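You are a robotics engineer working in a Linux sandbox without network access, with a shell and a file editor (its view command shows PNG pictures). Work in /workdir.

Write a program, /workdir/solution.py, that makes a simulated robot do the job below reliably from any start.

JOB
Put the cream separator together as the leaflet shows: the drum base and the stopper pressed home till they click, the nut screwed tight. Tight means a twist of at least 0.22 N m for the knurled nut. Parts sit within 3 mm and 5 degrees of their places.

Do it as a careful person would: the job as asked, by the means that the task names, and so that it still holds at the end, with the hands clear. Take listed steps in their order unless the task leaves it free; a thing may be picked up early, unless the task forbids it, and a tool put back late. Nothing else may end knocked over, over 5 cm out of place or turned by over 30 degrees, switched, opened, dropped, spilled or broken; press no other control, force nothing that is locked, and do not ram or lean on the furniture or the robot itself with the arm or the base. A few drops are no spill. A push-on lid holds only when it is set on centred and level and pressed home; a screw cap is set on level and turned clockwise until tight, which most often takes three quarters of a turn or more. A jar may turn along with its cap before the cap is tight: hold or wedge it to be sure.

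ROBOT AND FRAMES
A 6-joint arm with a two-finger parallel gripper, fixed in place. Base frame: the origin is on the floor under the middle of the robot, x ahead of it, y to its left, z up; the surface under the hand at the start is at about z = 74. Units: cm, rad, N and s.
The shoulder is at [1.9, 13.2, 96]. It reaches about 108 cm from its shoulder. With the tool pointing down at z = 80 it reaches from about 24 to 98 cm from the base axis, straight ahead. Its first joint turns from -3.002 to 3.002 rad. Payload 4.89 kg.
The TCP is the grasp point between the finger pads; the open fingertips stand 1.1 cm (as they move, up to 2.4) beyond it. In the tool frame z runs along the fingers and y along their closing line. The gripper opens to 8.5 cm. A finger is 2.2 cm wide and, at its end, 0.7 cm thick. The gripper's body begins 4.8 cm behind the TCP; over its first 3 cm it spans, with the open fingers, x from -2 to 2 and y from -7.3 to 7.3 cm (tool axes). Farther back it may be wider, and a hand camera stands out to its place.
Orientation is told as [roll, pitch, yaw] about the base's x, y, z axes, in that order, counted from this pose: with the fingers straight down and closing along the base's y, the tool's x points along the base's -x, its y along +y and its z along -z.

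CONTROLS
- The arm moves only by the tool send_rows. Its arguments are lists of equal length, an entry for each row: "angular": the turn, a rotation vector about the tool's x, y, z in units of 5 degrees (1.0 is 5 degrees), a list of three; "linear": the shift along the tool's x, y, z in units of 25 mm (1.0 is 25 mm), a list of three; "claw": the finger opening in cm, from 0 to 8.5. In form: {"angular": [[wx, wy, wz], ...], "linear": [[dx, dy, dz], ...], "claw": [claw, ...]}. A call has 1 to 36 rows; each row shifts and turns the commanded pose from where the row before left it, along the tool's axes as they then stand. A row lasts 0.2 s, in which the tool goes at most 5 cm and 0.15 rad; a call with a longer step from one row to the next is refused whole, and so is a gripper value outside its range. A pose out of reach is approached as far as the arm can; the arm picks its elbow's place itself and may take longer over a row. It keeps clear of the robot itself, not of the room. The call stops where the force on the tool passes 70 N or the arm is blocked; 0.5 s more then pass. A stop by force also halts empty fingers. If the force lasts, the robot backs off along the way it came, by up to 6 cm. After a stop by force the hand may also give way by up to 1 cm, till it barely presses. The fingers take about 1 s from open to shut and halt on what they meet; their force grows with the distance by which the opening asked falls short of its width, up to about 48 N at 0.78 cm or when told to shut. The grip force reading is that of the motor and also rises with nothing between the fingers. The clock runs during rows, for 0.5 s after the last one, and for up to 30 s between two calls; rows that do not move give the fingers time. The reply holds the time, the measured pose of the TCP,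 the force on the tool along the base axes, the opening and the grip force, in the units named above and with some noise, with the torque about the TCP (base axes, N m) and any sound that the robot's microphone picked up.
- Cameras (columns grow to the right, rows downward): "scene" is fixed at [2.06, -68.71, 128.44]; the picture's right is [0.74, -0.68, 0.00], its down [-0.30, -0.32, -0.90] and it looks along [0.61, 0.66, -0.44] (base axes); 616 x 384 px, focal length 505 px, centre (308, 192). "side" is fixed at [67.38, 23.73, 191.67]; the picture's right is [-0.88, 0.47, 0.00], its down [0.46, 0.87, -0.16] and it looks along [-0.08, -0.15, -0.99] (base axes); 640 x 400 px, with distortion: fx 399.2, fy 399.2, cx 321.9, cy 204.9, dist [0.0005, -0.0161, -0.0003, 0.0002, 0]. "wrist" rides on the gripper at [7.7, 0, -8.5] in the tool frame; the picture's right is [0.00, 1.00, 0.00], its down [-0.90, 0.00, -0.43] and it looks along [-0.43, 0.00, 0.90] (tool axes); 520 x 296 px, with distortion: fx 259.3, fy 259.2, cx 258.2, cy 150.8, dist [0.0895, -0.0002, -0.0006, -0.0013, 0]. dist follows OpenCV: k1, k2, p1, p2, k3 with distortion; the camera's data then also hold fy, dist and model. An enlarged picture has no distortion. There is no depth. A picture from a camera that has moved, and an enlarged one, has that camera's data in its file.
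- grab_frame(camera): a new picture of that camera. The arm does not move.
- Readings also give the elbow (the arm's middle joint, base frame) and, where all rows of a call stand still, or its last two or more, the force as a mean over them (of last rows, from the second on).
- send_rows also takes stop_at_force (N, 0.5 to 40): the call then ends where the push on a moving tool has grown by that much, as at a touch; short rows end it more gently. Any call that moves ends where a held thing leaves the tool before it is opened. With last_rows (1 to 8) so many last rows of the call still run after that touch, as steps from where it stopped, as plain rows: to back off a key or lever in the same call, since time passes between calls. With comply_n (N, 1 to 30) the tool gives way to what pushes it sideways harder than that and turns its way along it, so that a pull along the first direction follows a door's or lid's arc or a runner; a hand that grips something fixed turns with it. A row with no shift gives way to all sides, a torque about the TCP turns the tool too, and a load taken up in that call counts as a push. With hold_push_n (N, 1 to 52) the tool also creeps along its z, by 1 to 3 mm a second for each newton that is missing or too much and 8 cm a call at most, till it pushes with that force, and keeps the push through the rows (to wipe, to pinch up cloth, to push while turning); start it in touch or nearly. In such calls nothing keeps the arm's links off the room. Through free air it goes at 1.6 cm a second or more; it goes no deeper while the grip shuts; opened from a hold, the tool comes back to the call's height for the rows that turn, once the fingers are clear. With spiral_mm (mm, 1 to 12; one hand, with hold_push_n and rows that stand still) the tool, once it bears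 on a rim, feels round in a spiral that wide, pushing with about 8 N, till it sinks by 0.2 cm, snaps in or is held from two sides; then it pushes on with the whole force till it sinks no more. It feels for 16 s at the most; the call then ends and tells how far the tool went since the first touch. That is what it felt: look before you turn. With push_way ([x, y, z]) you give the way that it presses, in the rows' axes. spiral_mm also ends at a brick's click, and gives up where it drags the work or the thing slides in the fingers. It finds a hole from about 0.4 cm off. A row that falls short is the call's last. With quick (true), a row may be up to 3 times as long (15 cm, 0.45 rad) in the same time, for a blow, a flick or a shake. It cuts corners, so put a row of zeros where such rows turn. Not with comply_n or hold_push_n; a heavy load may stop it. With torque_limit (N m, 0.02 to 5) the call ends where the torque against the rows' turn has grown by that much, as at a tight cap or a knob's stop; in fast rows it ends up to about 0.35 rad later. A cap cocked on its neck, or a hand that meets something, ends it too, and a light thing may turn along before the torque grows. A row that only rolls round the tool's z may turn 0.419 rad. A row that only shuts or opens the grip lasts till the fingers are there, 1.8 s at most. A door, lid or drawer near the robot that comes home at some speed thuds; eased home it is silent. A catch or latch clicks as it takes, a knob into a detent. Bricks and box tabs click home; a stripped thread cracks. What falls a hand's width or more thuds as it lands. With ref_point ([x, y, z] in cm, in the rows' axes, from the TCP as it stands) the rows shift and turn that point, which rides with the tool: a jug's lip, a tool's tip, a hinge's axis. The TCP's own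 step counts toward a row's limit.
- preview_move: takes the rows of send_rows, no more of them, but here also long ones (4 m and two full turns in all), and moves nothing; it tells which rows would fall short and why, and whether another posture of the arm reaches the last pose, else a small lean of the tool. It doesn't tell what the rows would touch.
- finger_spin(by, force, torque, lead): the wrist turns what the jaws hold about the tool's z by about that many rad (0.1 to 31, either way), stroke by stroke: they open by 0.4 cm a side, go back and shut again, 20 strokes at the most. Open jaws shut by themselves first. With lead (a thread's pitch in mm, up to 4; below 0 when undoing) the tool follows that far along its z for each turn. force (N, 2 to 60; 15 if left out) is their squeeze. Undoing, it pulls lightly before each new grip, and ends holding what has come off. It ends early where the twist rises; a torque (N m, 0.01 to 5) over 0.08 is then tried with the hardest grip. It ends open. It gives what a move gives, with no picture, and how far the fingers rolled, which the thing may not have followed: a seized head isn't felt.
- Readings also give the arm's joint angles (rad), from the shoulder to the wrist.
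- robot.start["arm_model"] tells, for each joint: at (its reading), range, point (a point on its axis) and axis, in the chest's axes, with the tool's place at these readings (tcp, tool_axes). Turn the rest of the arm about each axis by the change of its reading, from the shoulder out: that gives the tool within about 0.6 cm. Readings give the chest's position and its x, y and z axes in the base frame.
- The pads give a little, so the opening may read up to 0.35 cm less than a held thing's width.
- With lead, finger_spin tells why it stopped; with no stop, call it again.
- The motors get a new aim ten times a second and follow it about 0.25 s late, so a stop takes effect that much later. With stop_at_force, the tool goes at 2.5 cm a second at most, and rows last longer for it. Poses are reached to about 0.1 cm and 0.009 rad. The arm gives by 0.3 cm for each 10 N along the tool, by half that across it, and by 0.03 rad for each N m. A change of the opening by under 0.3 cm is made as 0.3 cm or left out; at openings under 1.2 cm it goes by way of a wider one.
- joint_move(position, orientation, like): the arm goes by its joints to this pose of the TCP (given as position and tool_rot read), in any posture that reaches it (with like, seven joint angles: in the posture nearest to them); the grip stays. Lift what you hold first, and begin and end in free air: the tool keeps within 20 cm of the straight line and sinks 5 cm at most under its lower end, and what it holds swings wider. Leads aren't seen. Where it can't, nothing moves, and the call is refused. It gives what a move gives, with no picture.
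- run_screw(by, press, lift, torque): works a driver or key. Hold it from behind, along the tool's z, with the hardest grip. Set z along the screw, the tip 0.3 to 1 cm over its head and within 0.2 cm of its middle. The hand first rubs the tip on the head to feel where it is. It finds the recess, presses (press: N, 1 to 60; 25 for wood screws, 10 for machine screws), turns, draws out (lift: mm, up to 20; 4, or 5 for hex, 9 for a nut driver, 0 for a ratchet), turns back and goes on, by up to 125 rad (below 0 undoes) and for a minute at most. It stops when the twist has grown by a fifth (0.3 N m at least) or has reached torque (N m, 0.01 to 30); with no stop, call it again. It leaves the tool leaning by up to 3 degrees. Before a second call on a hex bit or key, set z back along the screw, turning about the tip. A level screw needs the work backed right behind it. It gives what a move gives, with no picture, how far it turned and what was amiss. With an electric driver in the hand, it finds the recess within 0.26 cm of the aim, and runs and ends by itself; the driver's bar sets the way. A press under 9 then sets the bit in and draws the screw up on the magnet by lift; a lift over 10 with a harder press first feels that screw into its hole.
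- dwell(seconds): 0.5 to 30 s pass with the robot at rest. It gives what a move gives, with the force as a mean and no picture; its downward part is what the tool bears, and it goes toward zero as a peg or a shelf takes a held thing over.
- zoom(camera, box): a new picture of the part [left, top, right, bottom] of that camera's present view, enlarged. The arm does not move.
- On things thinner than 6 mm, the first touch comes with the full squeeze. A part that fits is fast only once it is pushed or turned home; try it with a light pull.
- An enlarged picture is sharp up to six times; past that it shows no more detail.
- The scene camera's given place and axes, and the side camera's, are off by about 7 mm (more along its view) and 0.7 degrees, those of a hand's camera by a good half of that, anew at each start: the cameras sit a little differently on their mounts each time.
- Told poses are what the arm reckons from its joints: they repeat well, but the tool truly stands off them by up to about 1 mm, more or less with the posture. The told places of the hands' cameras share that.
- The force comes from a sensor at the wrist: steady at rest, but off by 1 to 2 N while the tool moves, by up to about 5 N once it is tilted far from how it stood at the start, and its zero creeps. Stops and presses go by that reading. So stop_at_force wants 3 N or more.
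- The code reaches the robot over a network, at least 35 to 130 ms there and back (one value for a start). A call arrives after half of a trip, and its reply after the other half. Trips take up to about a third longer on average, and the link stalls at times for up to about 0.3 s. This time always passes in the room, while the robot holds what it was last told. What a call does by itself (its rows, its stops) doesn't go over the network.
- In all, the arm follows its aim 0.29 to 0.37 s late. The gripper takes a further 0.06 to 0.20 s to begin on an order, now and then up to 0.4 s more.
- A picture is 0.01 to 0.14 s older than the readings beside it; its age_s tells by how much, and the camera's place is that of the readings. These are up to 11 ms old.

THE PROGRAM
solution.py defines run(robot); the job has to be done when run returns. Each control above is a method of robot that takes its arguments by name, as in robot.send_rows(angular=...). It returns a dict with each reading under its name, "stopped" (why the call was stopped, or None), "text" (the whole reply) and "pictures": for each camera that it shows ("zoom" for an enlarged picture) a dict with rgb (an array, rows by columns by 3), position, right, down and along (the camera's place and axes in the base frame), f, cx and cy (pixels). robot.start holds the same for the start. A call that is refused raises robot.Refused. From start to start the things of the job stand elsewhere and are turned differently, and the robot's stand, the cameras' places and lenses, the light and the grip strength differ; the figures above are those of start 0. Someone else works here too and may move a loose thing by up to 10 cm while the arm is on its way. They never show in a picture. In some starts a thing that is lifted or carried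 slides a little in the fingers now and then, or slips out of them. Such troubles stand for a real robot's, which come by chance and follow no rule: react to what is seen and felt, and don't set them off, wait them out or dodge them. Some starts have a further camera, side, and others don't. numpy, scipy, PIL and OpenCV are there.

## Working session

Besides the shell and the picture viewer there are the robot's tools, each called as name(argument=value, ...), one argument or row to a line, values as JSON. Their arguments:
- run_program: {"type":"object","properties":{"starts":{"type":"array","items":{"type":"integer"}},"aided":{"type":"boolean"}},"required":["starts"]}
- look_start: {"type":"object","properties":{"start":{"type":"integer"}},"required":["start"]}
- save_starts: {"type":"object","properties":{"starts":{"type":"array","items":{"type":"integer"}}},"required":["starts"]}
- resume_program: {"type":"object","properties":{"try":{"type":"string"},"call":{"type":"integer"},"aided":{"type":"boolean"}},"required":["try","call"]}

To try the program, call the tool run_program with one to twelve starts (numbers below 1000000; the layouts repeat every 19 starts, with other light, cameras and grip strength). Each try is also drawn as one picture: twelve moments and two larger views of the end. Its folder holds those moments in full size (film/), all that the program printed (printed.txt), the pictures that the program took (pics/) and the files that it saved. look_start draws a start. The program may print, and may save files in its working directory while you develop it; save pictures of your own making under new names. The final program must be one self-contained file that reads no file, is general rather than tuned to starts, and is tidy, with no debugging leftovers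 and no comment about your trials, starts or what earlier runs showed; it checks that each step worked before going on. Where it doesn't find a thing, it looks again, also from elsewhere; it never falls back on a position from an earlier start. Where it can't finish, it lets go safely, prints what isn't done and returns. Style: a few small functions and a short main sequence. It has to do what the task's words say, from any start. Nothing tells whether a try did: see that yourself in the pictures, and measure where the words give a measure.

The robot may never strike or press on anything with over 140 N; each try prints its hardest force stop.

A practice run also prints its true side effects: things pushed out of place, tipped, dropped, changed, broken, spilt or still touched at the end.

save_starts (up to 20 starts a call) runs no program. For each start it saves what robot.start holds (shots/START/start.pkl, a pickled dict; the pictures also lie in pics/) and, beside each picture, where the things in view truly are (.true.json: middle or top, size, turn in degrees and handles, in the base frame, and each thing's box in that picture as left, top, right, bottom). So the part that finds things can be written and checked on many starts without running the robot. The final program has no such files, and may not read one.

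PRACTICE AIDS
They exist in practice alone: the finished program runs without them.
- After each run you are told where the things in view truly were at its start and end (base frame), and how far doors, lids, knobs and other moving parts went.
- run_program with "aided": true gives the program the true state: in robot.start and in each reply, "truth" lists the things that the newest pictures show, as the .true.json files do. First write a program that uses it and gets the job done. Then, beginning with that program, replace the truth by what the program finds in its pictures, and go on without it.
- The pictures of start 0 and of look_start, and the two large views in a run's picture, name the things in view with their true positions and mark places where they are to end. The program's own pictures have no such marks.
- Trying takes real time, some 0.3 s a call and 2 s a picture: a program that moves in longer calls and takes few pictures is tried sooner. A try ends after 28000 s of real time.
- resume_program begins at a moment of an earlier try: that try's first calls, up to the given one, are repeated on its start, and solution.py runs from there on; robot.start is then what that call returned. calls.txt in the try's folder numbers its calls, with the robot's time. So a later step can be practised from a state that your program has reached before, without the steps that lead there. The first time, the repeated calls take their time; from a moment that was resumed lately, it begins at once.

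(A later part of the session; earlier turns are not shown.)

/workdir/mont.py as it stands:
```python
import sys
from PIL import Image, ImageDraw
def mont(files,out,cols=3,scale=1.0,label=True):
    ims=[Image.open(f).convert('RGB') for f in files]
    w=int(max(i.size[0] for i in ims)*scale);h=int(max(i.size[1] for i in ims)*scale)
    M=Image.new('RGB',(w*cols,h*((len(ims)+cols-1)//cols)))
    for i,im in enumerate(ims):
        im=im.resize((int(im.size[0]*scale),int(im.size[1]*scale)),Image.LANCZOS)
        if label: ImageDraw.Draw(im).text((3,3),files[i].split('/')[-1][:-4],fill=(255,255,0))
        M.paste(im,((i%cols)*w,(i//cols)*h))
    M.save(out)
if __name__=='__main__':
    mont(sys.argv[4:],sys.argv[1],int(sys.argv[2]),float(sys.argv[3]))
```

```bash
cd /workdir && grep "trouble \[" runs/033_start47/notes.txt | cut -c1-80; sed -n 10,32p runs/033_start45/notes.txt | cut -c1-110; python3 mont.py pics/a.png 4 0.5 runs/033_start45/d00[6-9].jpg runs/033_start45/d01[0258].jpg runs/033_start47/d03[29].jpg runs/033_start47/d01[67].jpg; awk '$2>205 && $2<420' runs/033_start45/calls.txt | awk '{printf "%s:%s:%s ", $1,$2,substr($4,1,1)}'
```

```text
   trouble [t496 F[0.2, -0.4, 6.6] w0.00  ]
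   trouble [t546 F[-0.5, 0.1, 1.6] w0.00 1: the held thing left the tool; the co
   trouble [t577 F[-0.3, -0.2, 5.5] w0.00  ]
   trouble [t613 F[-0.6, 1.0, 7.0] w0.00  ]
== could not topple drum base there is no free way for the hand
#8 sight cone disc 0.77 d [0.15, 0.02, 0.03] rot [-0.0, -0.0, -0.0]
#9 hold cone disc 0.70 d [0.15, -0.03, -0.02] rot [2.0, -1.6, -0.0]
== could not topple cone disc there is no free way for the hand
#10 sight top disc 0.92 d [0.02, 0.0, 0.03] rot [-0.0, 0.0, 0.0]
#11 hold top disc 0.91 d [0.01, 0.01, 0.1] rot [-0.3, 0.8, -0.0]
#14 study drum base 0.30 d [0.32, -0.44, 0.16] rot [5.1, 6.1, 0.1]
#17 study drum base 0.31 d [-0.63, 0.43, -0.07] rot [0.1, -8.4, -0.2]
#20 study drum base 0.39 d [0.31, 0.49, -1.27] rot [5.4, 8.2, -0.8]
#23 study top disc 0.92 d [0.09, -0.03, 0.05] rot [-0.0, 0.1, 0.0]
== job begins [('stopper', 85), ('hood', 116)]
corr [-0.5017, -0.1338, -1.07, 0.0049, 0.0053, -0.0004] housing [58.95, -4.99, 74.08, -0.0, 0.0, -0.06] loose 
#26 study drum base 0.93 d [0.05, -0.03, 0.1] rot [-0.1, -0.0, -0.0]
#27 sight drum base 0.95 d [0.01, 0.03, 0.02] rot [-0.0, 0.0, -0.0]
#28 hold drum base 0.93 d [0.03, 0.04, 0.02] rot [-0.1, -0.0, 0.0]
#29 hold drum base 0.91 d [-0.01, 0.04, 0.0] rot [0.1, 0.0, 0.0]
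   lowered 0.36 [t540 F[-0.5, -0.3, 1.0] w1.77 9: touch; the commanded pose now lies on the row's ]
   in hand 0.14 [t542 F[-2.2, 0.0, 18.7] w1.77  ]
   click 15 0.04 [t553 F[-2.8, 0.3, 14.3] w0.00  ]
   click 25 0.00 [t556 F[-4.0, 0.8, 25.5] w0.00  ]
   click 35 -0.09 [t558 F[-7.2, 1.9, 35.1] w0.00  ['heard: snap']]
#31 inspect drum base 0.93 d [0.02, -0.02, 0.05] rot [-0.0, 0.0, 0.0]
#32 sight sealing ring 0.92 d [0.13, -0.03, 0.04] rot [0.0, -0.0, 0.0]
74:207.1:s 75:207.2:z 76:216.4:s 77:216.5:z 78:219.6:s 79:222.3:s 80:223.6:s 81:225.6:s 82:225.6:z 83:229.8:d 84:231.1:s 85:240.8:s 86:242.9:s 87:245.6:s 88:246.9:s 89:249.1:s 90:257.8:s 91:258.7:s 92:258.8:z 93:262.9:s 94:264.2:s 95:266.7:s 96:268.8:s 97:270.7:s 98:270.8:z 99:279.3:s 100:284.6:s 101:285.7:s 102:286.8:s 103:288.7:s 104:291.5:d 105:293.0:s 106:302.1:s 107:302.2:z 108:304.2:s 109:306.7:s 110:308.8:s 111:310.7:s 112:310.8:z 113:312.2:s 114:319.1:s 115:321.6:s 116:322.7:s 117:324.8:s 118:331.2:s 119:331.2:z 120:333.8:s 121:333.9:z 122:343.2:s 123:343.2:z 124:346.0:s 125:346.0:z 126:350.8:s 127:350.8:z 128:358.7:s 129:358.8:z 130:362.2:s 131:362.2:z 132:367.6:s 133:367.6:z 134:374.9:s 135:375.0:z 136:377.7:s 137:377.8:z 138:382.5:s 139:382.6:z 140:394.4:s 141:394.5:z 142:397.8:s 143:397.9:z 144:403.2:s 145:403.3:z 146:412.3:s 147:412.4:z 148:415.5:s 149:415.6:z 150:419.1:s 151:419.2:z 
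```

View /workdir/pics/a.png

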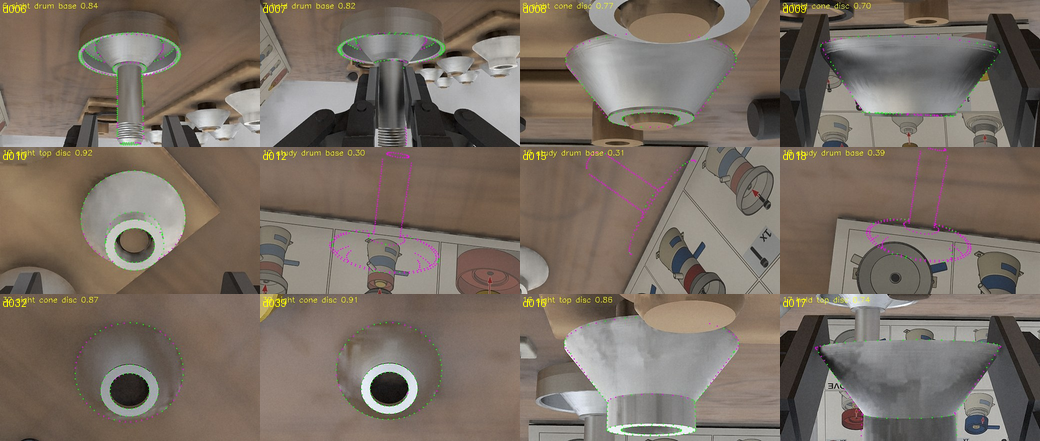

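```bash
cd /workdir; wc -l src/*.py; cat build.sh; cat src/a_arm.py src/b_eye.py
```

```text
  189 src/a_arm.py
  158 src/b_eye.py
  138 src/c_shapes.py
  138 src/d_fit.py
  185 src/e_find.py
  191 src/f_plan.py
  495 src/g_job.py
 1494 total
#!/bin/bash
# dev build: sources + hooks (+ an experiment)
cd /workdir; cat src/*.py dev/hook.py "$@" > solution.py; python3 -c "exec(open('solution.py').read())"
"""Assembles the cream separator. Units: cm, rad, N. Poses are 4x4 matrices in the base frame."""
import itertools
from collections import namedtuple
from types import SimpleNamespace

import cv2
import numpy as np
from scipy import ndimage
from scipy.spatial.transform import Rotation

UP = np.array([0.0, 0.0, 1.0])
FINGERS_DOWN = np.diag([-1.0, 1.0, -1.0, 1.0])


class Trouble(Exception):
    """A step did not work out."""


# ---------------------------------------------------------------- geometry

def pose(at=(0, 0, 0), yaw=0.0, pitch=0.0, roll=0.0):
    T = np.eye(4)
    T[:3, :3] = Rotation.from_euler("xyz", [roll, pitch, yaw]).as_matrix()
    T[:3, 3] = at
    return T


def tool_pose(at, yaw=0.0, pitch=0.0, roll=0.0):
    return pose(at, yaw, pitch, roll) @ FINGERS_DOWN


def nudge(step):
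    """The pose for a shift (first three numbers) and a rotation vector (last three)."""
    T = pose(step[:3])
    T[:3, :3] = Rotation.from_rotvec(step[3:]).as_matrix()
    return T


def twist(T):
    return np.r_[T[:3, 3], Rotation.from_matrix(T[:3, :3]).as_rotvec()]


def shifted(T, by):
    return pose(by) @ T


def raised(T, by):
    return shifted(T, by * UP)


def drawn_back(T, by):
    return T @ pose((0, 0, -by))


def apply(T, points):
    return np.asarray(points, float) @ T[:3, :3].T + T[:3, 3]


def inverse(T):
    return np.linalg.inv(T)


def unit(v):
    return v / np.maximum(np.linalg.norm(v, axis=-1, keepdims=True), 1e-12)


def wrap(angle):
    return (angle + np.pi) % (2 * np.pi) - np.pi


def lean(T):
    """Angle between a pose's z axis and the vertical."""
    return np.arccos(np.clip(T[2, 2], -1, 1))


def heading(T):
    return np.arctan2(T[1, 0], T[0, 0])


def apart(A, B):
    """Horizontal distance between two poses."""
    return np.linalg.norm(A[:2, 3] - B[:2, 3])


def tip_reach(width):
    """How far the fingertips stand beyond the TCP at this opening."""
    return np.interp(width, [0, 1.2, 2.5, 4, 5.5, 7, 8.5], [2.41, 2.45, 2.41, 2.27, 2.03, 1.66, 1.1])


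# ---------------------------------------------------------------- arm

class Arm:
    FLANGE, WRIST_LINK, SIDESTEP, UPPER, FORE = 24.2, 10.0, 13.4, 42.5, 39.2

    def __init__(self, robot):
        self.robot = robot
        self.shoulder = np.add(robot.start["chest position"], robot.start["arm_model"]["point"][0])
        self.claw = min(robot.start["width"], 8.5)
        self.heard = ""
        self.read(robot.start)
        self.aim = self.T

    def read(self, reply):
        roll, pitch, yaw = reply["tool_rot"]
        self.T = tool_pose(reply["position"], yaw, pitch, roll)
        self.width = reply["width"]
        self.force = np.array(reply.get("mean force", reply["force"]), float)
        self.reply = reply
        self.heard += reply["text"]
        return reply

    def posture(self, T):
        """Where the arm's joints stand for a tool pose, and whether it is in easy reach."""
        x, y, z, at = T[:3].T
        wrist = at - self.FLANGE * z
        off = wrist - self.shoulder
        radius = np.hypot(*off[:2])
        swing = np.arctan2(off[1], off[0]) - np.arcsin(min(self.SIDESTEP / radius, 1))
        ahead, left = np.array([np.cos(swing), np.sin(swing), 0]), np.array([-np.sin(swing), np.cos(swing), 0])
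        link = unit(np.cross(z, left))
        knuckle = wrist - self.WRIST_LINK * link
        span = knuckle - self.SIDESTEP * left - self.shoulder
        length = np.linalg.norm(span)
        rise = np.arctan2(span[2], span @ ahead) + np.arccos(
            np.clip((self.UPPER ** 2 + length ** 2 - self.FORE ** 2) / (2 * self.UPPER * length), -1, 1))
        spin = np.arctan2(y @ link, -x @ link)
        return SimpleNamespace(
            swing=swing, spin=spin, stretch=length,
            chain=[self.shoulder + self.UPPER * (np.cos(rise) * ahead + np.sin(rise) * UP), self.shoulder + span, knuckle, wrist],
            ok=18 < length < self.UPPER + self.FORE - 1 and span @ ahead > 12 and abs(spin) < 2.9 and abs(z @ left) < 0.9)

    def angles(self, T):
        """Yaw, pitch and roll of a tool pose, with the yaw counted within the wrist's travel."""
        roll, pitch, yaw = Rotation.from_matrix((T @ FINGERS_DOWN)[:3, :3]).as_euler("xyz")
        stand = self.posture(T)
        return np.array([stand.swing - stand.spin + wrap(yaw - stand.swing + stand.spin), pitch, roll])

    def way(self, A, B, step, swing=0.13):
        """Evenly spaced poses from A (left out) to B."""
        a, b = np.r_[A[:3, 3], self.angles(A)], np.r_[B[:3, 3], self.angles(B)]
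        count = int(np.ceil(max(np.linalg.norm((b - a)[:3]) / step, np.abs((b - a)[3:]).sum() / swing, 1)))
        return [tool_pose(q[:3], *q[3:]) for q in np.linspace(a, b, count + 1)[1:]]

    def follow(self, poses, **options):
        """Sends the poses as rows; returns why the arm stopped early, or None."""
        steps = [twist(inverse(A) @ B) for A, B in zip([self.aim] + poses, poses)]
        for first in range(0, len(steps), 36):
            batch = np.array(steps[first:first + 36])
            reply = self.read(self.robot.send_rows(
                linear=(batch[:, :3] / 2.5).tolist(), angular=(np.degrees(batch[:, 3:]) / 5).tolist(),
                claw=[float(self.claw)] * len(batch), **options))
            if reply["stopped"]:
                self.aim = self.T
                return reply["stopped"]
        self.aim = self.T if "hold_push_n" in options else poses[-1]
        return None

    def move(self, *goals, step=4.0):
        """Goes through the goals in free air and comes to rest. Tells whether it ended right at the last one."""
        poses = [self.aim]
        for goal in goals:
            poses += self.way(poses[-1], goal, step) + [goal]
        stopped = self.follow(poses[1:] + [goals[-1]])
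        if stopped:
            raise Trouble("the arm was stopped on its way: " + stopped)
        error = twist(inverse(self.aim) @ self.T)
        close = np.linalg.norm(error[:3]) < 0.09 and np.linalg.norm(error[3:]) < 0.008
        self.aim = self.aim @ nudge(error * (0.3 if close else 1))
        return close

    def settle(self, *goals, step=4.0):
        """A move that takes out its remaining error."""
        self.move(*goals, step=step) or self.move(goals[-1]) or self.move(goals[-1])

    def feel(self, goal, force=5.0, step=0.5):
        """Goes toward the goal until something is touched; tells whether it was."""
        return bool(self.follow(self.way(self.aim, goal, step) + [goal] * 2, stop_at_force=force))

    def press(self, force, rows=8, **options):
        """Pushes straight down with this force for a while."""
        return self.follow([self.aim] * rows, hold_push_n=force, push_way=(-self.aim[2, :3]).tolist(), **options)

    def grip(self, claw):
        self.claw = float(np.clip(claw, 0, 8.5))
        self.follow([self.aim])
        return self.width

    def rest(self, seconds=0.6):
        self.read(self.robot.dwell(seconds=seconds))


# ---------------------------------------------------------------- camera

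class View:
    """An undistorted picture of the wrist camera."""

    def __init__(self, picture, eye):
        self.eye, self.rgb, self.f = eye, picture["rgb"], picture["f"]
        self.centre = np.array([picture["cx"], picture["cy"]]) - 0.5
        self.told = camera_pose(picture)
        self.tool, self.width = eye.arm.T, eye.arm.width
        smooth = cv2.GaussianBlur(np.sqrt(self.rgb.astype(np.float32) / 255), (0, 0), 0.8)
        self.gradient = [cv2.Sobel(smooth, cv2.CV_32F, *order) / 8 for order in ((1, 0), (0, 1))]
        self.cache = {}

    @property
    def T(self):
        return self.told @ self.eye.correction

    def project(self, points):
        local = apply(inverse(self.T), points)
        return local[..., :2] / np.maximum(local[..., 2:], 1e-3) * self.f + self.centre

    def pixels_per_cm(self, point):
        return self.f / np.linalg.norm(point - self.T[:3, 3])

    def inside(self, uv, margin=2):
        return np.all((uv > margin) & (uv < np.array(self.rgb.shape[1::-1]) - 1 - margin), axis=-1)

    def trace(self, points, tangents):
        """Pixels and picture normals of points on edges."""
        uv = self.project(points)
        along = unit(self.project(points + 0.01 * tangents) - uv)
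        return uv, along[..., ::-1] * [1, -1]

    def contrast(self, uv, normals):
        """Strength of the edge with the given normal at each pixel (rows of pixels, one normal a row)."""
        gx, gy = (cv2.remap(g, uv.astype(np.float32), None, cv2.INTER_LINEAR) for g in self.gradient)
        nx, ny = normals[:, None, :1], normals[:, None, 1:]
        return np.maximum(np.linalg.norm(gx * nx + gy * ny, axis=-1) - np.linalg.norm(gy * nx - gx * ny, axis=-1), 0)

    def edge_offsets(self, uv, normals, reach):
        """How far along each normal the nearest clear edge lies; NaN where there is none."""
        t = np.arange(-reach - 0.5, reach + 0.6, 0.5)
        strength = self.contrast(uv[:, None] + t[:, None] * normals[:, None], normals)
        low, mid, high = strength[:, :-2], strength[:, 1:-1], strength[:, 2:]
        peaks = (mid >= low) & (mid > high) & (mid > 0.006)
        rows, best = np.arange(len(uv)), (peaks * np.sqrt(mid) * (1 - 0.6 * (t[1:-1] / t[-1]) ** 2)).argmax(1)
        low, mid, high = low[rows, best], mid[rows, best], high[rows, best]
        offsets = t[best + 1] + 0.25 * (low - high) / np.minimum(low - 2 * mid + high, -1e-9)
        return np.where(peaks[rows, best], offsets, np.nan)

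    def edge_maps(self, slack):
        """Thin edges sorted into eight directions, each spread over `slack` pixels."""
        if slack not in self.cache:
            gx, gy = self.gradient
            xx, yy, xy = (gx * gx).sum(2), (gy * gy).sum(2), (gx * gy).sum(2)
            angle, size = 0.5 * np.arctan2(2 * xy, xx - yy), np.sqrt(np.hypot(xx - yy, 2 * xy))
            v, u = np.indices(size.shape, dtype=np.float32)
            beside = [cv2.remap(size, u + s * np.cos(angle), v + s * np.sin(angle), cv2.INTER_LINEAR) for s in (-1, 1)]
            strength = np.clip(size / 0.02 - 0.2, 0, 1) * (size >= np.maximum(*beside))
            spread = np.ones((2 * slack + 1,) * 2, np.uint8)
            self.cache[slack] = np.stack([cv2.GaussianBlur(cv2.dilate(
                strength * (np.cos(2 * angle - k * np.pi / 4) > 0.75), spread), (0, 0), 0.7 * slack) for k in range(8)])
            self.cache[slack][:, [0, -1]] = self.cache[slack][:, :, [0, -1]] = 0
        return self.cache[slack]

    def pixels(self, points, shifts):
        """Row and column of the points, for each of the shifts."""
        back = inverse(self.T)
        x, y, z = np.float32(apply(back, points).T[:, None]) + np.float32(back[:3, :3] @ shifts.T)[..., None]
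        return tuple(np.int32(self.f * q / z + (c + 0.5)).clip(0, n - 1) for q, c, n in zip((y, x), self.centre[::-1], self.rgb.shape))

    def edge_scores(self, points, tangents, shifts, step):
        """For each shift (rows) and point (columns), how well an edge there lies on one of the picture."""
        maps = self.edge_maps(max(1, int(round(0.5 * step * self.pixels_per_cm(points.mean(0))))))
        normals = self.trace(points, tangents)[1]
        bins = np.round(np.arctan2(normals[:, 1], normals[:, 0]) * 8 / np.pi).astype(int) % 8
        return maps[(bins, *self.pixels(points, shifts))]

    def tint(self, colour):
        """The pixels of a colour, judged against the wood of the table."""
        if colour not in self.cache:
            red, green, blue = np.log(cv2.GaussianBlur(self.rgb.astype(np.float32), (0, 0), 0.7) + 4).transpose(2, 0, 1)
            warm, sunny = red - green, green - blue
            wood = (warm > 0.09) & (warm < 0.45) & (sunny > 0.01) & (sunny < 0.45)
            light, glow, brown = (v - np.median(v[wood] if wood.mean() > 0.05 else v) for v in (green, red, red - blue))
            grey = (warm > -0.13) & (np.abs(sunny) < 0.23) & ((warm < 0.13) | (brown < -0.15))
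            bluish = (warm < -0.12) & (sunny < -0.2)
            self.cache.update(
                wood=wood, blue=bluish, red=(warm > 0.42) & (sunny < 0.2), yellow=(sunny > 0.45) & (sunny - warm > 0.3),
                pale=grey & (light > -0.25), white=grey & (light > 0.33), dark=(glow < -0.35) & (brown < -0.17) & ~bluish)
        return self.cache[colour]

    def share_of(self, colour, points):
        """The share of the points that show in this colour."""
        uv = self.project(points)
        u, v = np.round(uv[self.inside(uv)]).astype(int).T
        return self.tint(colour)[v, u].sum() / max(len(u), 1)

    def share_round(self, colour, points, reach):
        """The share of this colour in a band round the points' outline, `reach` cm wide."""
        uv = np.int32(self.project(points).clip(-2000, 2000))
        band, outline = np.zeros(self.rgb.shape[:2], np.uint8), cv2.convexHull(uv)
        cv2.polylines(band, [outline], True, 1, int(2 * reach * self.pixels_per_cm(points.mean(0))) + 1)
        cv2.fillPoly(band, [outline], 0)
        return self.tint(colour)[band > 0].sum() / max(band.sum(), 1)

    def behind_fingers(self, points):
        """Which points the gripper hides."""
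        eye, local = apply(inverse(self.tool), self.T[:3, 3]), apply(inverse(self.tool), points)
        hidden = np.zeros(len(points), bool)
        for x in np.linspace(-1.3, 1.3, 6):
            part = (x - eye[0]) / np.minimum(local[:, 0] - eye[0], -1e-6)
            at = eye + part[:, None] * (local - eye)
            back, out = tip_reach(self.width) - at[:, 2], np.abs(at[:, 1]) - self.width / 2
            hidden |= (part < 1) & (back > -0.15) & (out > -0.08) & (out < np.interp(back, [1.2, 1.8, 4, 6], [0.9, 1.7, 2.4, 7]))
        return hidden


def camera_pose(picture):
    T = pose(picture["position"])
    T[:3, :3] = Rotation.from_matrix(np.array([picture["right"], picture["down"], picture["along"]]).T).as_matrix()
    return T


class Eye:
    """The wrist camera, with the correction of its told mounting."""

    def __init__(self, arm):
        self.arm, self.lens = arm, arm.robot.start["pictures"]["wrist"]
        self.size = np.array(self.lens["rgb"].shape[1::-1])
        self.mount = inverse(arm.T) @ camera_pose(self.lens)
        self.correction = np.eye(4)

    def zoom(self, box):
        reply = self.arm.robot.zoom(camera="wrist", box=[int(round(b)) for b in box])
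        return View(reply["pictures"]["zoom"], self)

    def close_up(self, points):
        """The largest sharp picture that holds the points."""
        local = apply(inverse(self.arm.T @ self.mount @ self.correction), points)
        uv = local[:, :2] / np.maximum(local[:, 2:], 1) * self.lens["f"] + [self.lens["cx"], self.lens["cy"]]
        low, high = np.clip(uv.min(0), 0, self.size), np.clip(uv.max(0), 0, self.size)
        span = self.size * np.clip(((high - low) / self.size).max(), 1 / 6, 1)
        corner = np.clip((low + high - span) / 2, 0, self.size - span)
        return self.zoom(np.r_[corner, corner + span])

    def wide(self):
        """The part of the picture that the fingers leave free."""
        return self.zoom(np.r_[0.2, 0, 0.8, 0.6] * np.tile(self.size, 2))

    def aimed(self, target, distance, yaw, slant):
        """The tool pose that puts the target in the middle of the wide picture, seen at a slant from the vertical."""
        sight = self.mount[:3, :3] @ unit(np.array([0, -0.24, 1]))
        T = tool_pose((0, 0, 0), yaw, np.arctan2(-sight[0], sight[2]) - slant)
        return shifted(T, target - apply(T, self.mount[:3, 3] + distance * sight))
```

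```bash
cd /workdir; cat src/c_shapes.py src/d_fit.py
```

```text
# ---------------------------------------------------------------- the parts' shapes

class Shape:
    """A turned part. `outline` lists its section as (radius, height) from the foot; corners marked with a third
    number show as edges: 1 for a circle, 2 for the flank up to the next corner, 3 for both. `wires` are further
    straight edges, and `annex` is a shape that is fixed to it, with its pose."""

    CELL, PAD, SIDES = 0.025, 8, (-1, 1)

    def __init__(self, colour, outline, wires=(), annex=None):
        self.section = np.array([corner[:2] for corner in outline], float)
        marks = [corner[2] if len(corner) > 2 else 0 for corner in outline]
        self.circles = self.section[[m in (1, 3) for m in marks]]
        self.flanks = [self.section[i:i + 2] for i, m in enumerate(marks) if m in (2, 3)]
        self.colour, self.wires, self.annex = colour, wires, annex
        self.radius, self.height = np.abs(self.section).max(0)
        self.middle, self.bound = np.array([0, 0, self.height / 2]), np.hypot(self.radius, self.height / 2)
        self.skin = np.concatenate([ring(r, z, int(6 + 3 * abs(r)))[0] for a, b in zip(self.section, self.section[1:])
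                                    for r, z in np.linspace(a, b, int(np.linalg.norm(b - a) / 0.7) + 3)[1:-1]])
        self.corner = np.array([-self.radius, 0]) - self.PAD
        solid = np.zeros(np.int_((np.array([self.height, 2 * self.radius]) + 2 * self.PAD) / self.CELL), np.uint8)
        for side in self.SIDES:
            cv2.fillPoly(solid, [np.round((self.section * [side, 1] - self.corner) / self.CELL).astype(np.int32)], 1)
        self.field = self.CELL * (cv2.distanceTransform(1 - solid, cv2.DIST_L2, 5) - cv2.distanceTransform(solid, cv2.DIST_L2, 5))

    def section_distance(self, across, height):
        rows, columns = (np.int_((value - low) / self.CELL + 0.5).clip(0, n - 1)
                         for value, low, n in zip((height, across), self.corner[::-1], self.field.shape))
        return self.field[rows, columns]

    def body_distance(self, points):
        return self.section_distance(np.hypot(points[..., 0], points[..., 1]), points[..., 2])

    def distance(self, points):
        """Distance from the part's surface, below zero inside; the points are in the part's frame."""
        gap = self.body_distance(points)
        return np.minimum(gap, self.annex[0].distance(apply(inverse(self.annex[1]), points))) if self.annex else gap

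    def hides(self, points, eye):
        """Which points the part covers, seen from the eye; all in the part's frame."""
        sight, length = unit(eye - points), np.linalg.norm(eye - points, axis=1)
        nearest = ((self.middle - points) * sight).sum(1)
        near = np.linalg.norm(points + nearest.clip(0, length)[:, None] * sight - self.middle, axis=1) < self.bound
        steps = (np.maximum(nearest[near] - self.bound, 0.12)[:, None] + np.arange(0, 2 * self.bound, 0.1)).clip(0, length[near, None])
        near[near] = (self.body_distance(points[near, None] + sight[near, None] * steps[..., None]) < -0.06).any(1)
        if self.annex:
            back = inverse(self.annex[1])
            near |= self.annex[0].hides(apply(back, points), apply(back, eye))
        return near

    def edges(self, eye):
        """Points and tangents of the edges that show from the eye, in the part's frame."""
        lines = [ring(r, z, int(np.clip(20 * r, 28, 90))) for r, z in self.circles]
        lines += [segment(*wire) for wire in self.wires]
        for (r0, z0), (r1, z1) in self.flanks:
            cosine = (r0 + (eye[2] - z0) * (r1 - r0) / (z1 - z0)) / max(np.hypot(*eye[:2]), 1e-6)
            for side in (-1, 1) if abs(cosine) < 0.95 else ():
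                angle = np.arctan2(eye[1], eye[0]) + side * np.arccos(cosine)
                lines.append(segment(*[(r * np.cos(angle), r * np.sin(angle), z) for r, z in ((r0, z0), (r1, z1))]))
        if self.annex:
            annex, T = self.annex
            points, tangents = annex.edges(apply(inverse(T), eye))
            lines.append((apply(T, points), tangents @ T[:3, :3].T))
        points, tangents = (np.concatenate(column) for column in zip(*lines))
        shown = ~self.hides(points, eye)
        return points[shown], tangents[shown]

    def hull(self, margin=0.0):
        """Points round the part, in its frame."""
        points = [ring(r + margin, z, 12)[0] for r, z in self.section]
        return np.concatenate(points + ([apply(self.annex[1], self.annex[0].hull(margin))] if self.annex else []))


class Board(Shape):
    """Something with the same section (x, height) all across its width."""

    SIDES = (1,)

    def __init__(self, outline, width, annex=None):
        super().__init__(None, outline, annex=annex)
        self.half = width / 2
        self.bound = np.hypot(self.bound, self.half)
        self.wires = [((x, -self.half, z), (x, self.half, z)) for x, z in self.circles]
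        self.wires += [np.insert(flank, 1, y, axis=1) for flank in self.flanks for y in (-self.half, self.half)]
        self.circles = self.flanks = ()

    def body_distance(self, points):
        return np.maximum(self.section_distance(points[..., 0], points[..., 2]), np.abs(points[..., 1]) - self.half)


def ring(radius, z, count):
    angle = np.linspace(0, 2 * np.pi, count, endpoint=False)
    return (np.c_[radius * np.cos(angle), radius * np.sin(angle), np.full(count, z)],
            np.c_[-np.sin(angle), np.cos(angle), np.zeros(count)])


def segment(a, b, spacing=0.15):
    a, b = np.array(a, float), np.array(b, float)
    count = int(np.clip(np.linalg.norm(b - a) / spacing, 3, 120))
    return np.linspace(a, b, count + 2)[1:-1], np.tile(unit(b - a), (count, 1))


def spout(colour, shoulder, length):
    pipe = Shape(colour, [(0, 0), (0.9, 0, 2), (0.9, length, 1), (0, length)])
    return Shape(colour, [(5.1, 0), (5.39, 0, 3), (5.39, shoulder, 1), (4.99, shoulder), (4.99, shoulder + 0.6, 1),
                  (4.78, shoulder + 0.79, 1), (4.47, shoulder + 0.79, 1), (4.47, shoulder - 0.2), (4.26, shoulder - 0.4, 1),
                  (4.26, shoulder - 0.6), (5.1, shoulder - 0.6)], annex=(pipe, pose((5.4, 0, shoulder - 1.6), 0, np.radians(96))))


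SHAPES = {
    "leaflet": Board([(-7.5, 0), (-7.5, 0.5, 3), (7.5, 26.5, 1), (7.5, 0)], 42),
    "peg board": Board([(-16.3, 0), (-16.3, 0.9, 3), (16.3, 0.9, 1), (16.3, 0)], 16),
    "peg": Shape(None, [(0, 0), (0.9, 0), (0.9, 4.3), (0, 4.3)]),
    "rack": Board([(-11, 0), (-11, 0.8, 3), (-2.3, 0.8), (-2.3, 1.68, 1), (-1.7, 1.68, 1), (-1.7, 0.8, 2), (1.7, 0.8), (1.7, 1.68, 1),
                   (2.3, 1.68, 1), (2.3, 0.8, 2), (4, 0.8, 1), (4, 0)], 8,
                  (Shape(None, [(0, 0), (1.4, 0), (1.4, 3, 1), (0.6, 3, 1), (0, 3)]), pose((-8.5, 0, 0)))),
    "lugs": Board([(-1.15, 0), (-1.15, 0.35, 3), (1.15, 0.35, 1), (1.15, 0)], 17.5),
    "housing": Shape("pale", [(0, 0), (6.8, 0), (6.75, 1.5), (5.65, 7.4), (5.4, 7.8), (4.99, 7.8), (4.99, 8.47, 1), (4.78, 8.66, 1),
                              (4.47, 8.66, 1), (4.47, 7.8), (0.8, 7.8), (0.8, 8.36, 1), (0.5, 8.36), (0.5, 10), (0.34, 10.16, 1), (0, 10.16)]),
    "drum base": Shape("pale", [(0, 0), (3.8, 0), (3.79, 1.58, 1), (3.59, 1.58, 1), (3.48, 1.35), (3.48, 0.57, 1), (2.6, 0.57), (2.59, 0.76, 1),
                        (1.25, 2.44, 1), (0.9, 2.44, 2), (0.9, 7.67), (0.69, 7.88, 1), (0, 7.88)]),
    "sealing ring": Shape("dark", [(2.94, 0, 1), (3.39, 0, 1), (3.39, 0.35, 1), (2.94, 0.35, 1)]),
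    "cone disc": Shape("pale", [(2.7, 0), (2.87, 0.08, 3), (1.4, 2, 1), (0.95, 2, 1), (0.95, 1.75), (1.3, 1.75)]),
    "top disc": Shape("white", [(2.7, 0), (2.87, 0.05, 3), (1.4, 1.92, 3), (1.4, 2.79, 1), (0.95, 2.79, 1), (0.95, 1.75), (1.3, 1.75)]),
    "hood": Shape("pale", [(3.1, 0), (3.4, 0, 2), (3.39, 2.79, 3), (1.8, 4.9, 3), (1.8, 6, 1), (0.95, 6, 1), (0.95, 4.8), (3.1, 2.5)]),
    "nut": Shape("yellow", [(0.91, 0), (1.68, 0, 3), (1.68, 1.24, 1), (0.91, 1.24, 1)]),
    "skim milk spout": spout("blue", 4.97, 5.9),
    "cream spout": spout("pale", 3.39, 4.42),
    "float chamber": Shape("red", [(0, 0), (5.39, 0, 3), (5.38, 3.79, 1), (5.15, 3.79), (5.05, 3.68, 1), (5.05, 1.32), (2.9, 1.32), (2.9, 1.88, 1),
                            (2.7, 1.88), (2.5, 1.33, 1), (0.48, 1.31, 1), (0, 1.31)]),
    "float": Shape("yellow", [(0, 0), (2.4, 0.12, 3), (2.39, 1.42, 1), (2.24, 1.57, 1), (0, 1.57)]),
    "milk bowl": Shape("pale", [(0, 0), (5, 0), (5.4, 1), (7.99, 3.9), (7.99, 6.99, 1), (7.62, 6.98, 1), (7.62, 4.02, 1), (5.18, 1.2, 1), (1.09, 1.2),
                        (1.09, 2.81, 1), (0.75, 2.82, 1), (0.62, 2.6), (0.62, 0.5), (0, 0.5)]),
    "stopper": Shape("dark", [(0, 0), (0.37, 0, 1), (0.59, 0.22, 3), (0.59, 6.45), (1, 6.45, 1), (1.2, 6.65, 3), (1.2, 8.2, 1), (1, 8.4, 1),
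                              (0, 8.4)]),
}


# ---------------------------------------------------------------- fitting a shape to pictures

SURE, LIKELY, DOUBTFUL = 0.72, 0.56, 0.48  # shares of a part's edges that the pictures bear out


class Thing:
    """Something with a shape at a pose."""

    def __init__(self, name, T, shape=None):
        self.name, self.shape, self.T = name, shape or SHAPES[name], T

    def moved(self, T):
        return Thing(self.name, T, self.shape)

    @property
    def middle(self):
        return apply(self.T, self.shape.middle)

    @property
    def lying(self):
        return abs(self.T[2, 2]) < 0.8

    @property
    def pipe(self):
        return Thing("pipe", self.T @ self.shape.annex[1], self.shape.annex[0])

    def distance(self, points):
        return self.shape.distance(apply(inverse(self.T), points))

    def hides(self, points, eye):
        back = inverse(self.T)
        return self.shape.hides(apply(back, points), apply(back, eye))


def showing(view, points, cover):
    shown = view.inside(view.project(points)) & ~view.behind_fingers(points)
    for other in cover:
        shown[shown] = ~other.hides(points[shown], view.T[:3, 3])
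    return shown


def visible_edges(view, thing, cover):
    """Points and tangents of the edges that show in the view. `cover` lists the things that may hide them."""
    points, tangents = thing.shape.edges(apply(inverse(thing.T), view.T[:3, 3]))
    points, tangents = apply(thing.T, points), tangents @ thing.T[:3, :3].T
    shown = showing(view, points, cover)
    return points[shown], tangents[shown]


def visible_skin(view, thing, cover):
    points = apply(thing.T, thing.shape.skin)
    return points[showing(view, points, [thing, *cover])]


def search(views, thing, spans, step, cover=(), by_colour=False):
    """The best match on a grid of poses round the thing's, and its score. `spans` gives the half ranges along and
    about the base's axes."""
    middle = thing.middle
    edges = [(view, *visible_edges(view, thing, cover)) for view in views]
    edges = [(view, points - middle, tangents) for view, points, tangents in edges if len(points) > 15]
    if not edges:
        return thing, 0.0
    spread = np.concatenate([points for _, points, _ in edges])
    every = len(spread) // 150 + 1
    steps = [step] * 3 + [step / np.percentile(np.linalg.norm(np.cross(spread, axis), axis=1), 80) for axis in np.eye(3)]
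    axes = [np.linspace(-span, span, 2 * int(np.ceil(span / s)) + 1) for span, s in zip(spans, steps)]
    shifts, turns = (np.stack(np.meshgrid(*part), -1).reshape(-1, 3) for part in (axes[:3], axes[3:]))
    turns = [nudge(np.r_[middle, turn]) for turn in turns]
    scores = np.array([np.hstack([view.edge_scores(apply(T, points[::every]), tangents[::every] @ T[:3, :3].T, shifts, step)
                                  for view, points, tangents in edges]).mean(1) for T in turns])
    if by_colour:
        view, skin = views[0], visible_skin(views[0], thing, cover) - middle
        scores *= [0.4 + 0.6 * view.tint(thing.shape.colour)[view.pixels(apply(T, skin), shifts)].sum(1) / max(len(skin), 1) for T in turns]
    turn, shift = np.unravel_index(scores.argmax(), scores.shape)
    return thing.moved(shifted(turns[turn], shifts[shift]) @ shifted(thing.T, -middle)), scores.max()


def fit(views, thing, freedom, cover=(), reaches=(0.14, 0.08, 0.05)):
    """Draws the thing's edges onto the pictures' edges. `freedom` tells how far its pose may be off along and about the
    base's axes. Returns the thing at its new pose and the share of its edges that was found."""
    frame, total, share = pose(thing.middle), np.zeros(6), 0.0
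    prior = np.diag(1 / np.maximum(freedom, 1e-6) ** 2)
    for reach in reaches:
        slopes, gaps, slack = [], [], []
        for view in views:
            points, tangents = visible_edges(view, thing, cover)
            if len(points) > 15:
                scale = view.pixels_per_cm(thing.middle)
                uv, normals = view.trace(points, tangents)
                pull = np.stack([((view.project(points + 0.01 * axis) - uv) * normals).sum(1) / 0.01 for axis in np.eye(3)], 1)
                slopes.append(np.c_[pull, np.cross(points - frame[:3, 3], pull)])
                gaps.append(view.edge_offsets(uv, normals, max(2, round(reach * scale))))
                slack.append(np.full(len(points), max(0.7, 0.4 * reaches[-1] * scale)))
        if not gaps:
            return thing, 0.0
        slopes, gaps, slack = map(np.concatenate, (slopes, gaps, slack))
        found, step = np.isfinite(gaps), np.zeros(6)
        slopes, gaps, slack = slopes[found], gaps[found], slack[found]
        for width in (3, 2, 1, 1, 0.7, 0.7):
            weights = 0.2 / slack ** 2 / (1 + ((gaps - slopes @ step) / (width * slack)) ** 2) ** 2
            step = np.linalg.solve(slopes.T * weights @ slopes + prior, slopes.T * weights @ gaps - prior @ total)
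        thing, total = thing.moved(frame @ nudge(step) @ inverse(frame) @ thing.T), total + step
        share = np.sum(np.abs(gaps - slopes @ step) < 1.75 * slack) / len(found)
    return thing, share


def match(views, guess, cover, aside, rise=0.0, tilt=0.0, step=0.15):
    """Searches so far round the guess and fits. A spout's bearing is judged by its pipe alone, and the spout doesn't count as found
    if the pipe is missing where it should show."""
    piped = bool(guess.shape.annex) and sum(len(visible_edges(view, guess.pipe, [guess, *cover])[0]) for view in views) > 40
    turn = 0.1 * (piped or guess.lying)
    seen = search(views, guess, (aside, aside, rise, tilt, tilt, turn * (tilt == 0)), step, cover)[0]
    seen, share = fit(views, seen, (0.3, 0.3, 0.3, 0.1, 0.1, turn) if rise else (0.3, 0.3, 0.05, 0, 0, turn), cover)
    if piped:
        share = min(share, 2 * fit(views, seen.pipe, (0.1, 0.1, 0.1, 0, 0, 0), [seen, *cover], (0.15,))[1])
    return seen, share


def calibrate(eye, views, thing):
    """Corrects the camera's mounting so that all views agree on where an upright thing stands; returns the thing."""
    for spans in ((1.2, 1.2, 0.9, 0, 0, 0), (0.2, 0.2, 0.2, 0, 0, 0), (0,) * 6):
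        prior = np.c_[np.diag([0.02 / 0.5] * 3 + [0.02 / 0.008] * 3), np.zeros((6, 3))]
        rows, wanted = [prior], [-prior[:, :6] @ twist(eye.correction)]
        for view in views:
            seen, share = fit([view], search([view], thing, spans, 0.12)[0], (1, 1, 1, 0, 0, 0))
            if share > 0.5:
                mark, expected = (apply(inverse(view.T) @ T, (0, 0, 8.6)) for T in (seen.T, thing.T))
                trust = np.eye(3) - 0.75 * np.outer(unit(mark), unit(mark))
                rows.append(trust @ np.c_[np.eye(3), np.cross(np.eye(3), mark).T, -view.T[:3, :3].T])
                wanted.append(trust @ (expected - mark))
        if len(rows) < 5:
            raise Trouble(f"the {thing.name} is not to be made out from close by")
        step = np.linalg.lstsq(np.concatenate(rows), np.concatenate(wanted), rcond=None)[0]
        note("calibrate", len(rows) - 1, step, np.abs(np.concatenate(rows) @ step - np.concatenate(wanted))[6:].max())
        eye.correction, thing = eye.correction @ nudge(step[:6]), thing.moved(shifted(thing.T, step[6:]))
    return thing
```

```bash
cd /workdir; cat src/e_find.py
```

```text
# ---------------------------------------------------------------- finding things on the table

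def tipped(shape, degrees):
    """The pose of a part that lies on the table tipped by this angle, with its middle over the origin."""
    T = pose(pitch=np.radians(degrees)) @ pose(-shape.middle)
    return raised(T, -apply(T, np.insert(shape.section, 1, 0, axis=1))[:, 2].min())


TILE, SEEN = 6.0, 0.45
PERCHES = {"cone disc": 2.14, "top disc": 2.14, "sealing ring": 1.68}
LYING = {"stopper": 84.6}
TOPPLED = {"drum base": (115.4,), "cone disc": (180,), "top disc": (118.2, 180), "hood": (116.4, 90, 180), "nut": (90,),
           "skim milk spout": (180, 90), "cream spout": (180, 90), "float chamber": (180, 90), "float": (90,), "milk bowl": (180,)}


def rests(name, dropped):
    """The poses in which a part is laid out, on its peg or rails or on the table, and those in which a fall may leave it."""
    perched = [pose(PERCHES[name] * UP)] if name in PERCHES else []
    return perched + [tipped(SHAPES[name], angle) for angle in (LYING.get(name, 0), *TOPPLED.get(name, ()) * dropped)]


def best_view(views, thing, cover):
    """The view that shows the thing most centrally, as a list of one or none."""
    def off_centre(view):
        size = np.array(view.rgb.shape[1::-1])
        room = size / 2 - min(thing.shape.bound, 8) * view.pixels_per_cm(thing.middle) * 0.6
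        return np.max(np.abs(view.project(thing.middle) - size / 2) / np.maximum(room, 1))
    skin = apply(thing.T, thing.shape.skin[::len(thing.shape.skin) // 100 + 1])
    clear = (view for view in sorted(views, key=off_centre) if off_centre(view) < 1.25 and showing(view, skin, cover).mean() > 0.65)
    return list(itertools.islice(clear, 1))


def coloured_area(view, thing, colour):
    """How many square cm of a colour show round the thing."""
    scale = view.pixels_per_cm(thing.middle)
    low, high = (np.int_(view.project(thing.middle) + side * (thing.shape.bound + TILE / 2) * scale).clip(0) for side in (-1, 1))
    return view.tint(colour)[low[1]:high[1], low[0]:high[0]].sum() / scale ** 2


def overlaps(thing, others):
    return any(np.linalg.norm((thing.middle - other.middle)[:2]) < 0.7 * (thing.shape.radius + other.shape.radius)
               for other in others if other.shape.colour)


def aim_pipe(views, spout, cover):
    """Turns a spout so that its pipe lies where the pictures show it."""
    def score(guess):
        pipe, hiding = guess.pipe, [*cover, spout.moved(guess.T @ pose(yaw=np.pi))]
        end = apply(pipe.T, [(0, 0, pipe.shape.height - 1)])
        return max((search([view], pipe, np.zeros(6), 0.5, hiding, by_colour=True)[1] for view in views if showing(view, end, hiding)[0]), default=0)
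    return max((spout.moved(spout.T @ pose(yaw=yaw)) for yaw in np.radians(range(0, 360, 4))), key=score)


def sighting(views, thing, cover):
    """Looks for the thing within half a tile of its pose; returns a rating and the thing."""
    lying, handed = thing.lying, bool(thing.shape.annex)
    seen = best_view(views, thing, [other for other in cover if not other.shape.colour])
    if not seen or coloured_area(seen[0], thing, thing.shape.colour) < 3 or coloured_area(seen[0], thing, "wood") < 25:
        return 0, thing
    thing, score = search(seen, thing, (TILE / 2, TILE / 2, 0, 0, 0, np.pi * lying), 0.3, cover, by_colour=True)
    seen = score > 0.25 and not overlaps(thing, cover) and best_view(views, thing, cover)
    if not seen:
        return 0, thing
    if handed:
        thing = aim_pipe(views, thing, cover)
    thing, score = search(seen, thing, (0.6, 0.6, 0, 0, 0, 0.1 * (lying or handed)), 0.2, cover, by_colour=True)
    fitted, share = fit(seen, thing, (0.5, 0.5, 0.3, 0, 0, 0.1 * (lying or handed)), cover, (0.3, 0.2, 0.1))
    on_wood = seen[0].share_round("wood", apply(fitted.T, thing.shape.hull()), 1.5)
    in_colour = seen[0].share_of(thing.shape.colour, visible_skin(seen[0], fitted, cover))
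    ray = fitted.middle - seen[0].T[:3, 3]
    return ((score + share) / 2 * min(on_wood / 0.55, 1) * min(in_colour / (0.2 if thing.shape.colour == "pale" else 0.45), 1),
            thing.moved(shifted(fitted.T, ray * (thing.middle - fitted.middle)[2] / ray[2])))


def find(views, name, count, tiles, known, dropped=False):
    """Up to `count` parts of this name that aren't among the known things."""
    found = []
    for batch in [rests(name, True)] if dropped else [[rest] for rest in rests(name, False)]:
        rated = [sighting(views, Thing(name, pose(tile) @ rest), known + found) for tile in tiles for rest in batch if len(found) < count]
        for rating, thing in sorted(rated, key=lambda pair: -pair[0]):
            if rating > SEEN and len(found) < count and not overlaps(thing, found):
                found.append(thing)
    return found


def best_rest(views, part, cover, table):
    """Tries every way in which a part may rest against close-ups. Returns the one that explains most edges, and its share."""
    def evidence(pair):
        return (pair[1] - 0.4) * sum(len(visible_edges(view, pair[0], cover)[0]) for view in views)
    guesses = [part]
    for rest in rests(part.name, True):
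        guess = part.moved(pose((*part.middle[:2], table)) @ rest)
        guess = search(views, guess, (2, 2, 0, 0, 0, np.pi * guess.lying), 0.25, cover)[0]
        guesses.append(aim_pipe(views, guess, cover) if guess.shape.annex else guess)
    fits = [match(views, guess, cover, 0.6, 0.6, 0.15) for guess in guesses]
    if max(fits, key=evidence)[1] < SURE:
        propped = (search(views, guess, (1.2, 1.2, 1.5, 0.7, 0.7, 0), 0.3, cover)[0] for guess in guesses)
        fits += [match(views, guess, cover, 0.3, 0.3, 0.1) for guess in propped]
    return max(fits, key=evidence)


def find_leaflet(views, table):
    guesses = [Thing("leaflet", pose((x, y, table))) for x in (75, 90, 105) for y in range(-45, 46, 15)]
    leaflet = max((search(views, guess, (7.5, 7.5, 0, 0, 0, 0.5), 1.2) for guess in guesses), key=lambda pair: pair[1])[0]
    leaflet, score = search(views, leaflet, (2, 2, 0, 0, 0, 0.1), 0.5)
    return [leaflet] if score > 0.6 else []


class Bench:
    """What is known of the table: the fixtures, the loose parts and the separator as far as it is built."""

    EASIEST_FIRST = ["milk bowl", "float chamber", "skim milk spout", "cream spout", "hood", "drum base", "float", "nut",
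                     "top disc", "cone disc", "sealing ring", "stopper"]

    def __init__(self, table):
        self.table, self.fixtures, self.loose, self.stack = table, [], [], []
        self.edges = np.array([[25.0, -50.0], [100.0, 50.0]])

    def spots(self, spacing, margin):
        """Points all over the table, row by row."""
        low, high = self.edges[0] + margin, self.edges[1] - margin
        xs, ys = map(np.linspace, low, high, np.int_(np.ceil((high - low).clip(0) / spacing)) + 1)
        return np.array([(x, y, self.table) for row, x in enumerate(xs) for y in ys[::(-1) ** row]])

    def measure_table(self, views):
        """Sets the table's edges to where its wood is seen to end."""
        axes = np.arange(15.0, 136), np.arange(-100.0, 101)
        points = np.stack(np.meshgrid(*axes, [self.table], indexing="ij"), -1)[:, :, 0]
        seen, wood = np.zeros((2, *points.shape[:2]))
        for view in views:
            uv = view.project(points)
            inside = view.inside(uv)
            seen += inside
            wood[inside] += view.tint("wood")[tuple(np.int_(uv[inside]).T[::-1])]
        top = ndimage.binary_opening(wood > 0.4 * seen, np.ones((6, 6)))
        for k, axis in enumerate(axes):
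            lengths = top.sum(1 - k)
            if lengths.any():
                self.edges[:, k] = axis[lengths > 0.4 * lengths.max()][[0, -1]]

    @property
    def things(self):
        return self.fixtures + self.loose + self.stack

    def but(self, thing):
        return [other for other in self.things if other is not thing]

    def top(self):
        return max(thing.T[2, 3] + thing.shape.height for thing in self.stack)

    def forget(self, thing):
        self.loose, self.stack = ([other for other in group if other is not thing] for group in (self.loose, self.stack))

    def forget_gone(self, views):
        """Forgets the loose parts that the views show to be gone."""
        for thing in self.loose:
            if best_view(views, thing, self.but(thing)):
                rating, seen = sighting(views, thing, self.but(thing))
                if rating < SEEN or apart(seen.T, thing.T) > 1:
                    self.forget(thing)

    def missing(self, name, steps):
        return [step.name for step in steps].count(name) - [thing.name for thing in self.loose].count(name)

    def take_stock(self, views, steps):
        for name in self.EASIEST_FIRST:
            self.loose += find(views, name, self.missing(name, steps), self.spots(TILE, 2), self.things)
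        self.note_supports(views, self.loose)

    def note_supports(self, views, parts):
        """Notes the rack or the pegs that these parts rest on, if they do."""
        def fixture(name, at, spans):
            guess = Thing(name, pose((*at[:2], self.table)))
            self.fixtures = [other for other in self.fixtures if other.name != name]
            self.fixtures.append(search(views, guess, spans, 0.2, self.loose)[0])
        parts = [part for part in parts if part.T[2, 3] > self.table + 1.4 and lean(part.T) < 0.1]
        pegs = [part.T[:3, 3] for part in parts if "disc" in part.name]
        self.fixtures += [Thing("peg", pose((*at[:2], self.table))) for at in pegs]
        if len(pegs) > 5:
            fixture("peg board", (np.min(pegs, 0) + np.max(pegs, 0)) / 2, (1, 1, 0, 0, 0, np.pi / 2))
        for part in parts:
            if part.name == "sealing ring":
                fixture("rack", part.middle, (0.6, 0.6, 0, 0, 0, np.pi))
```

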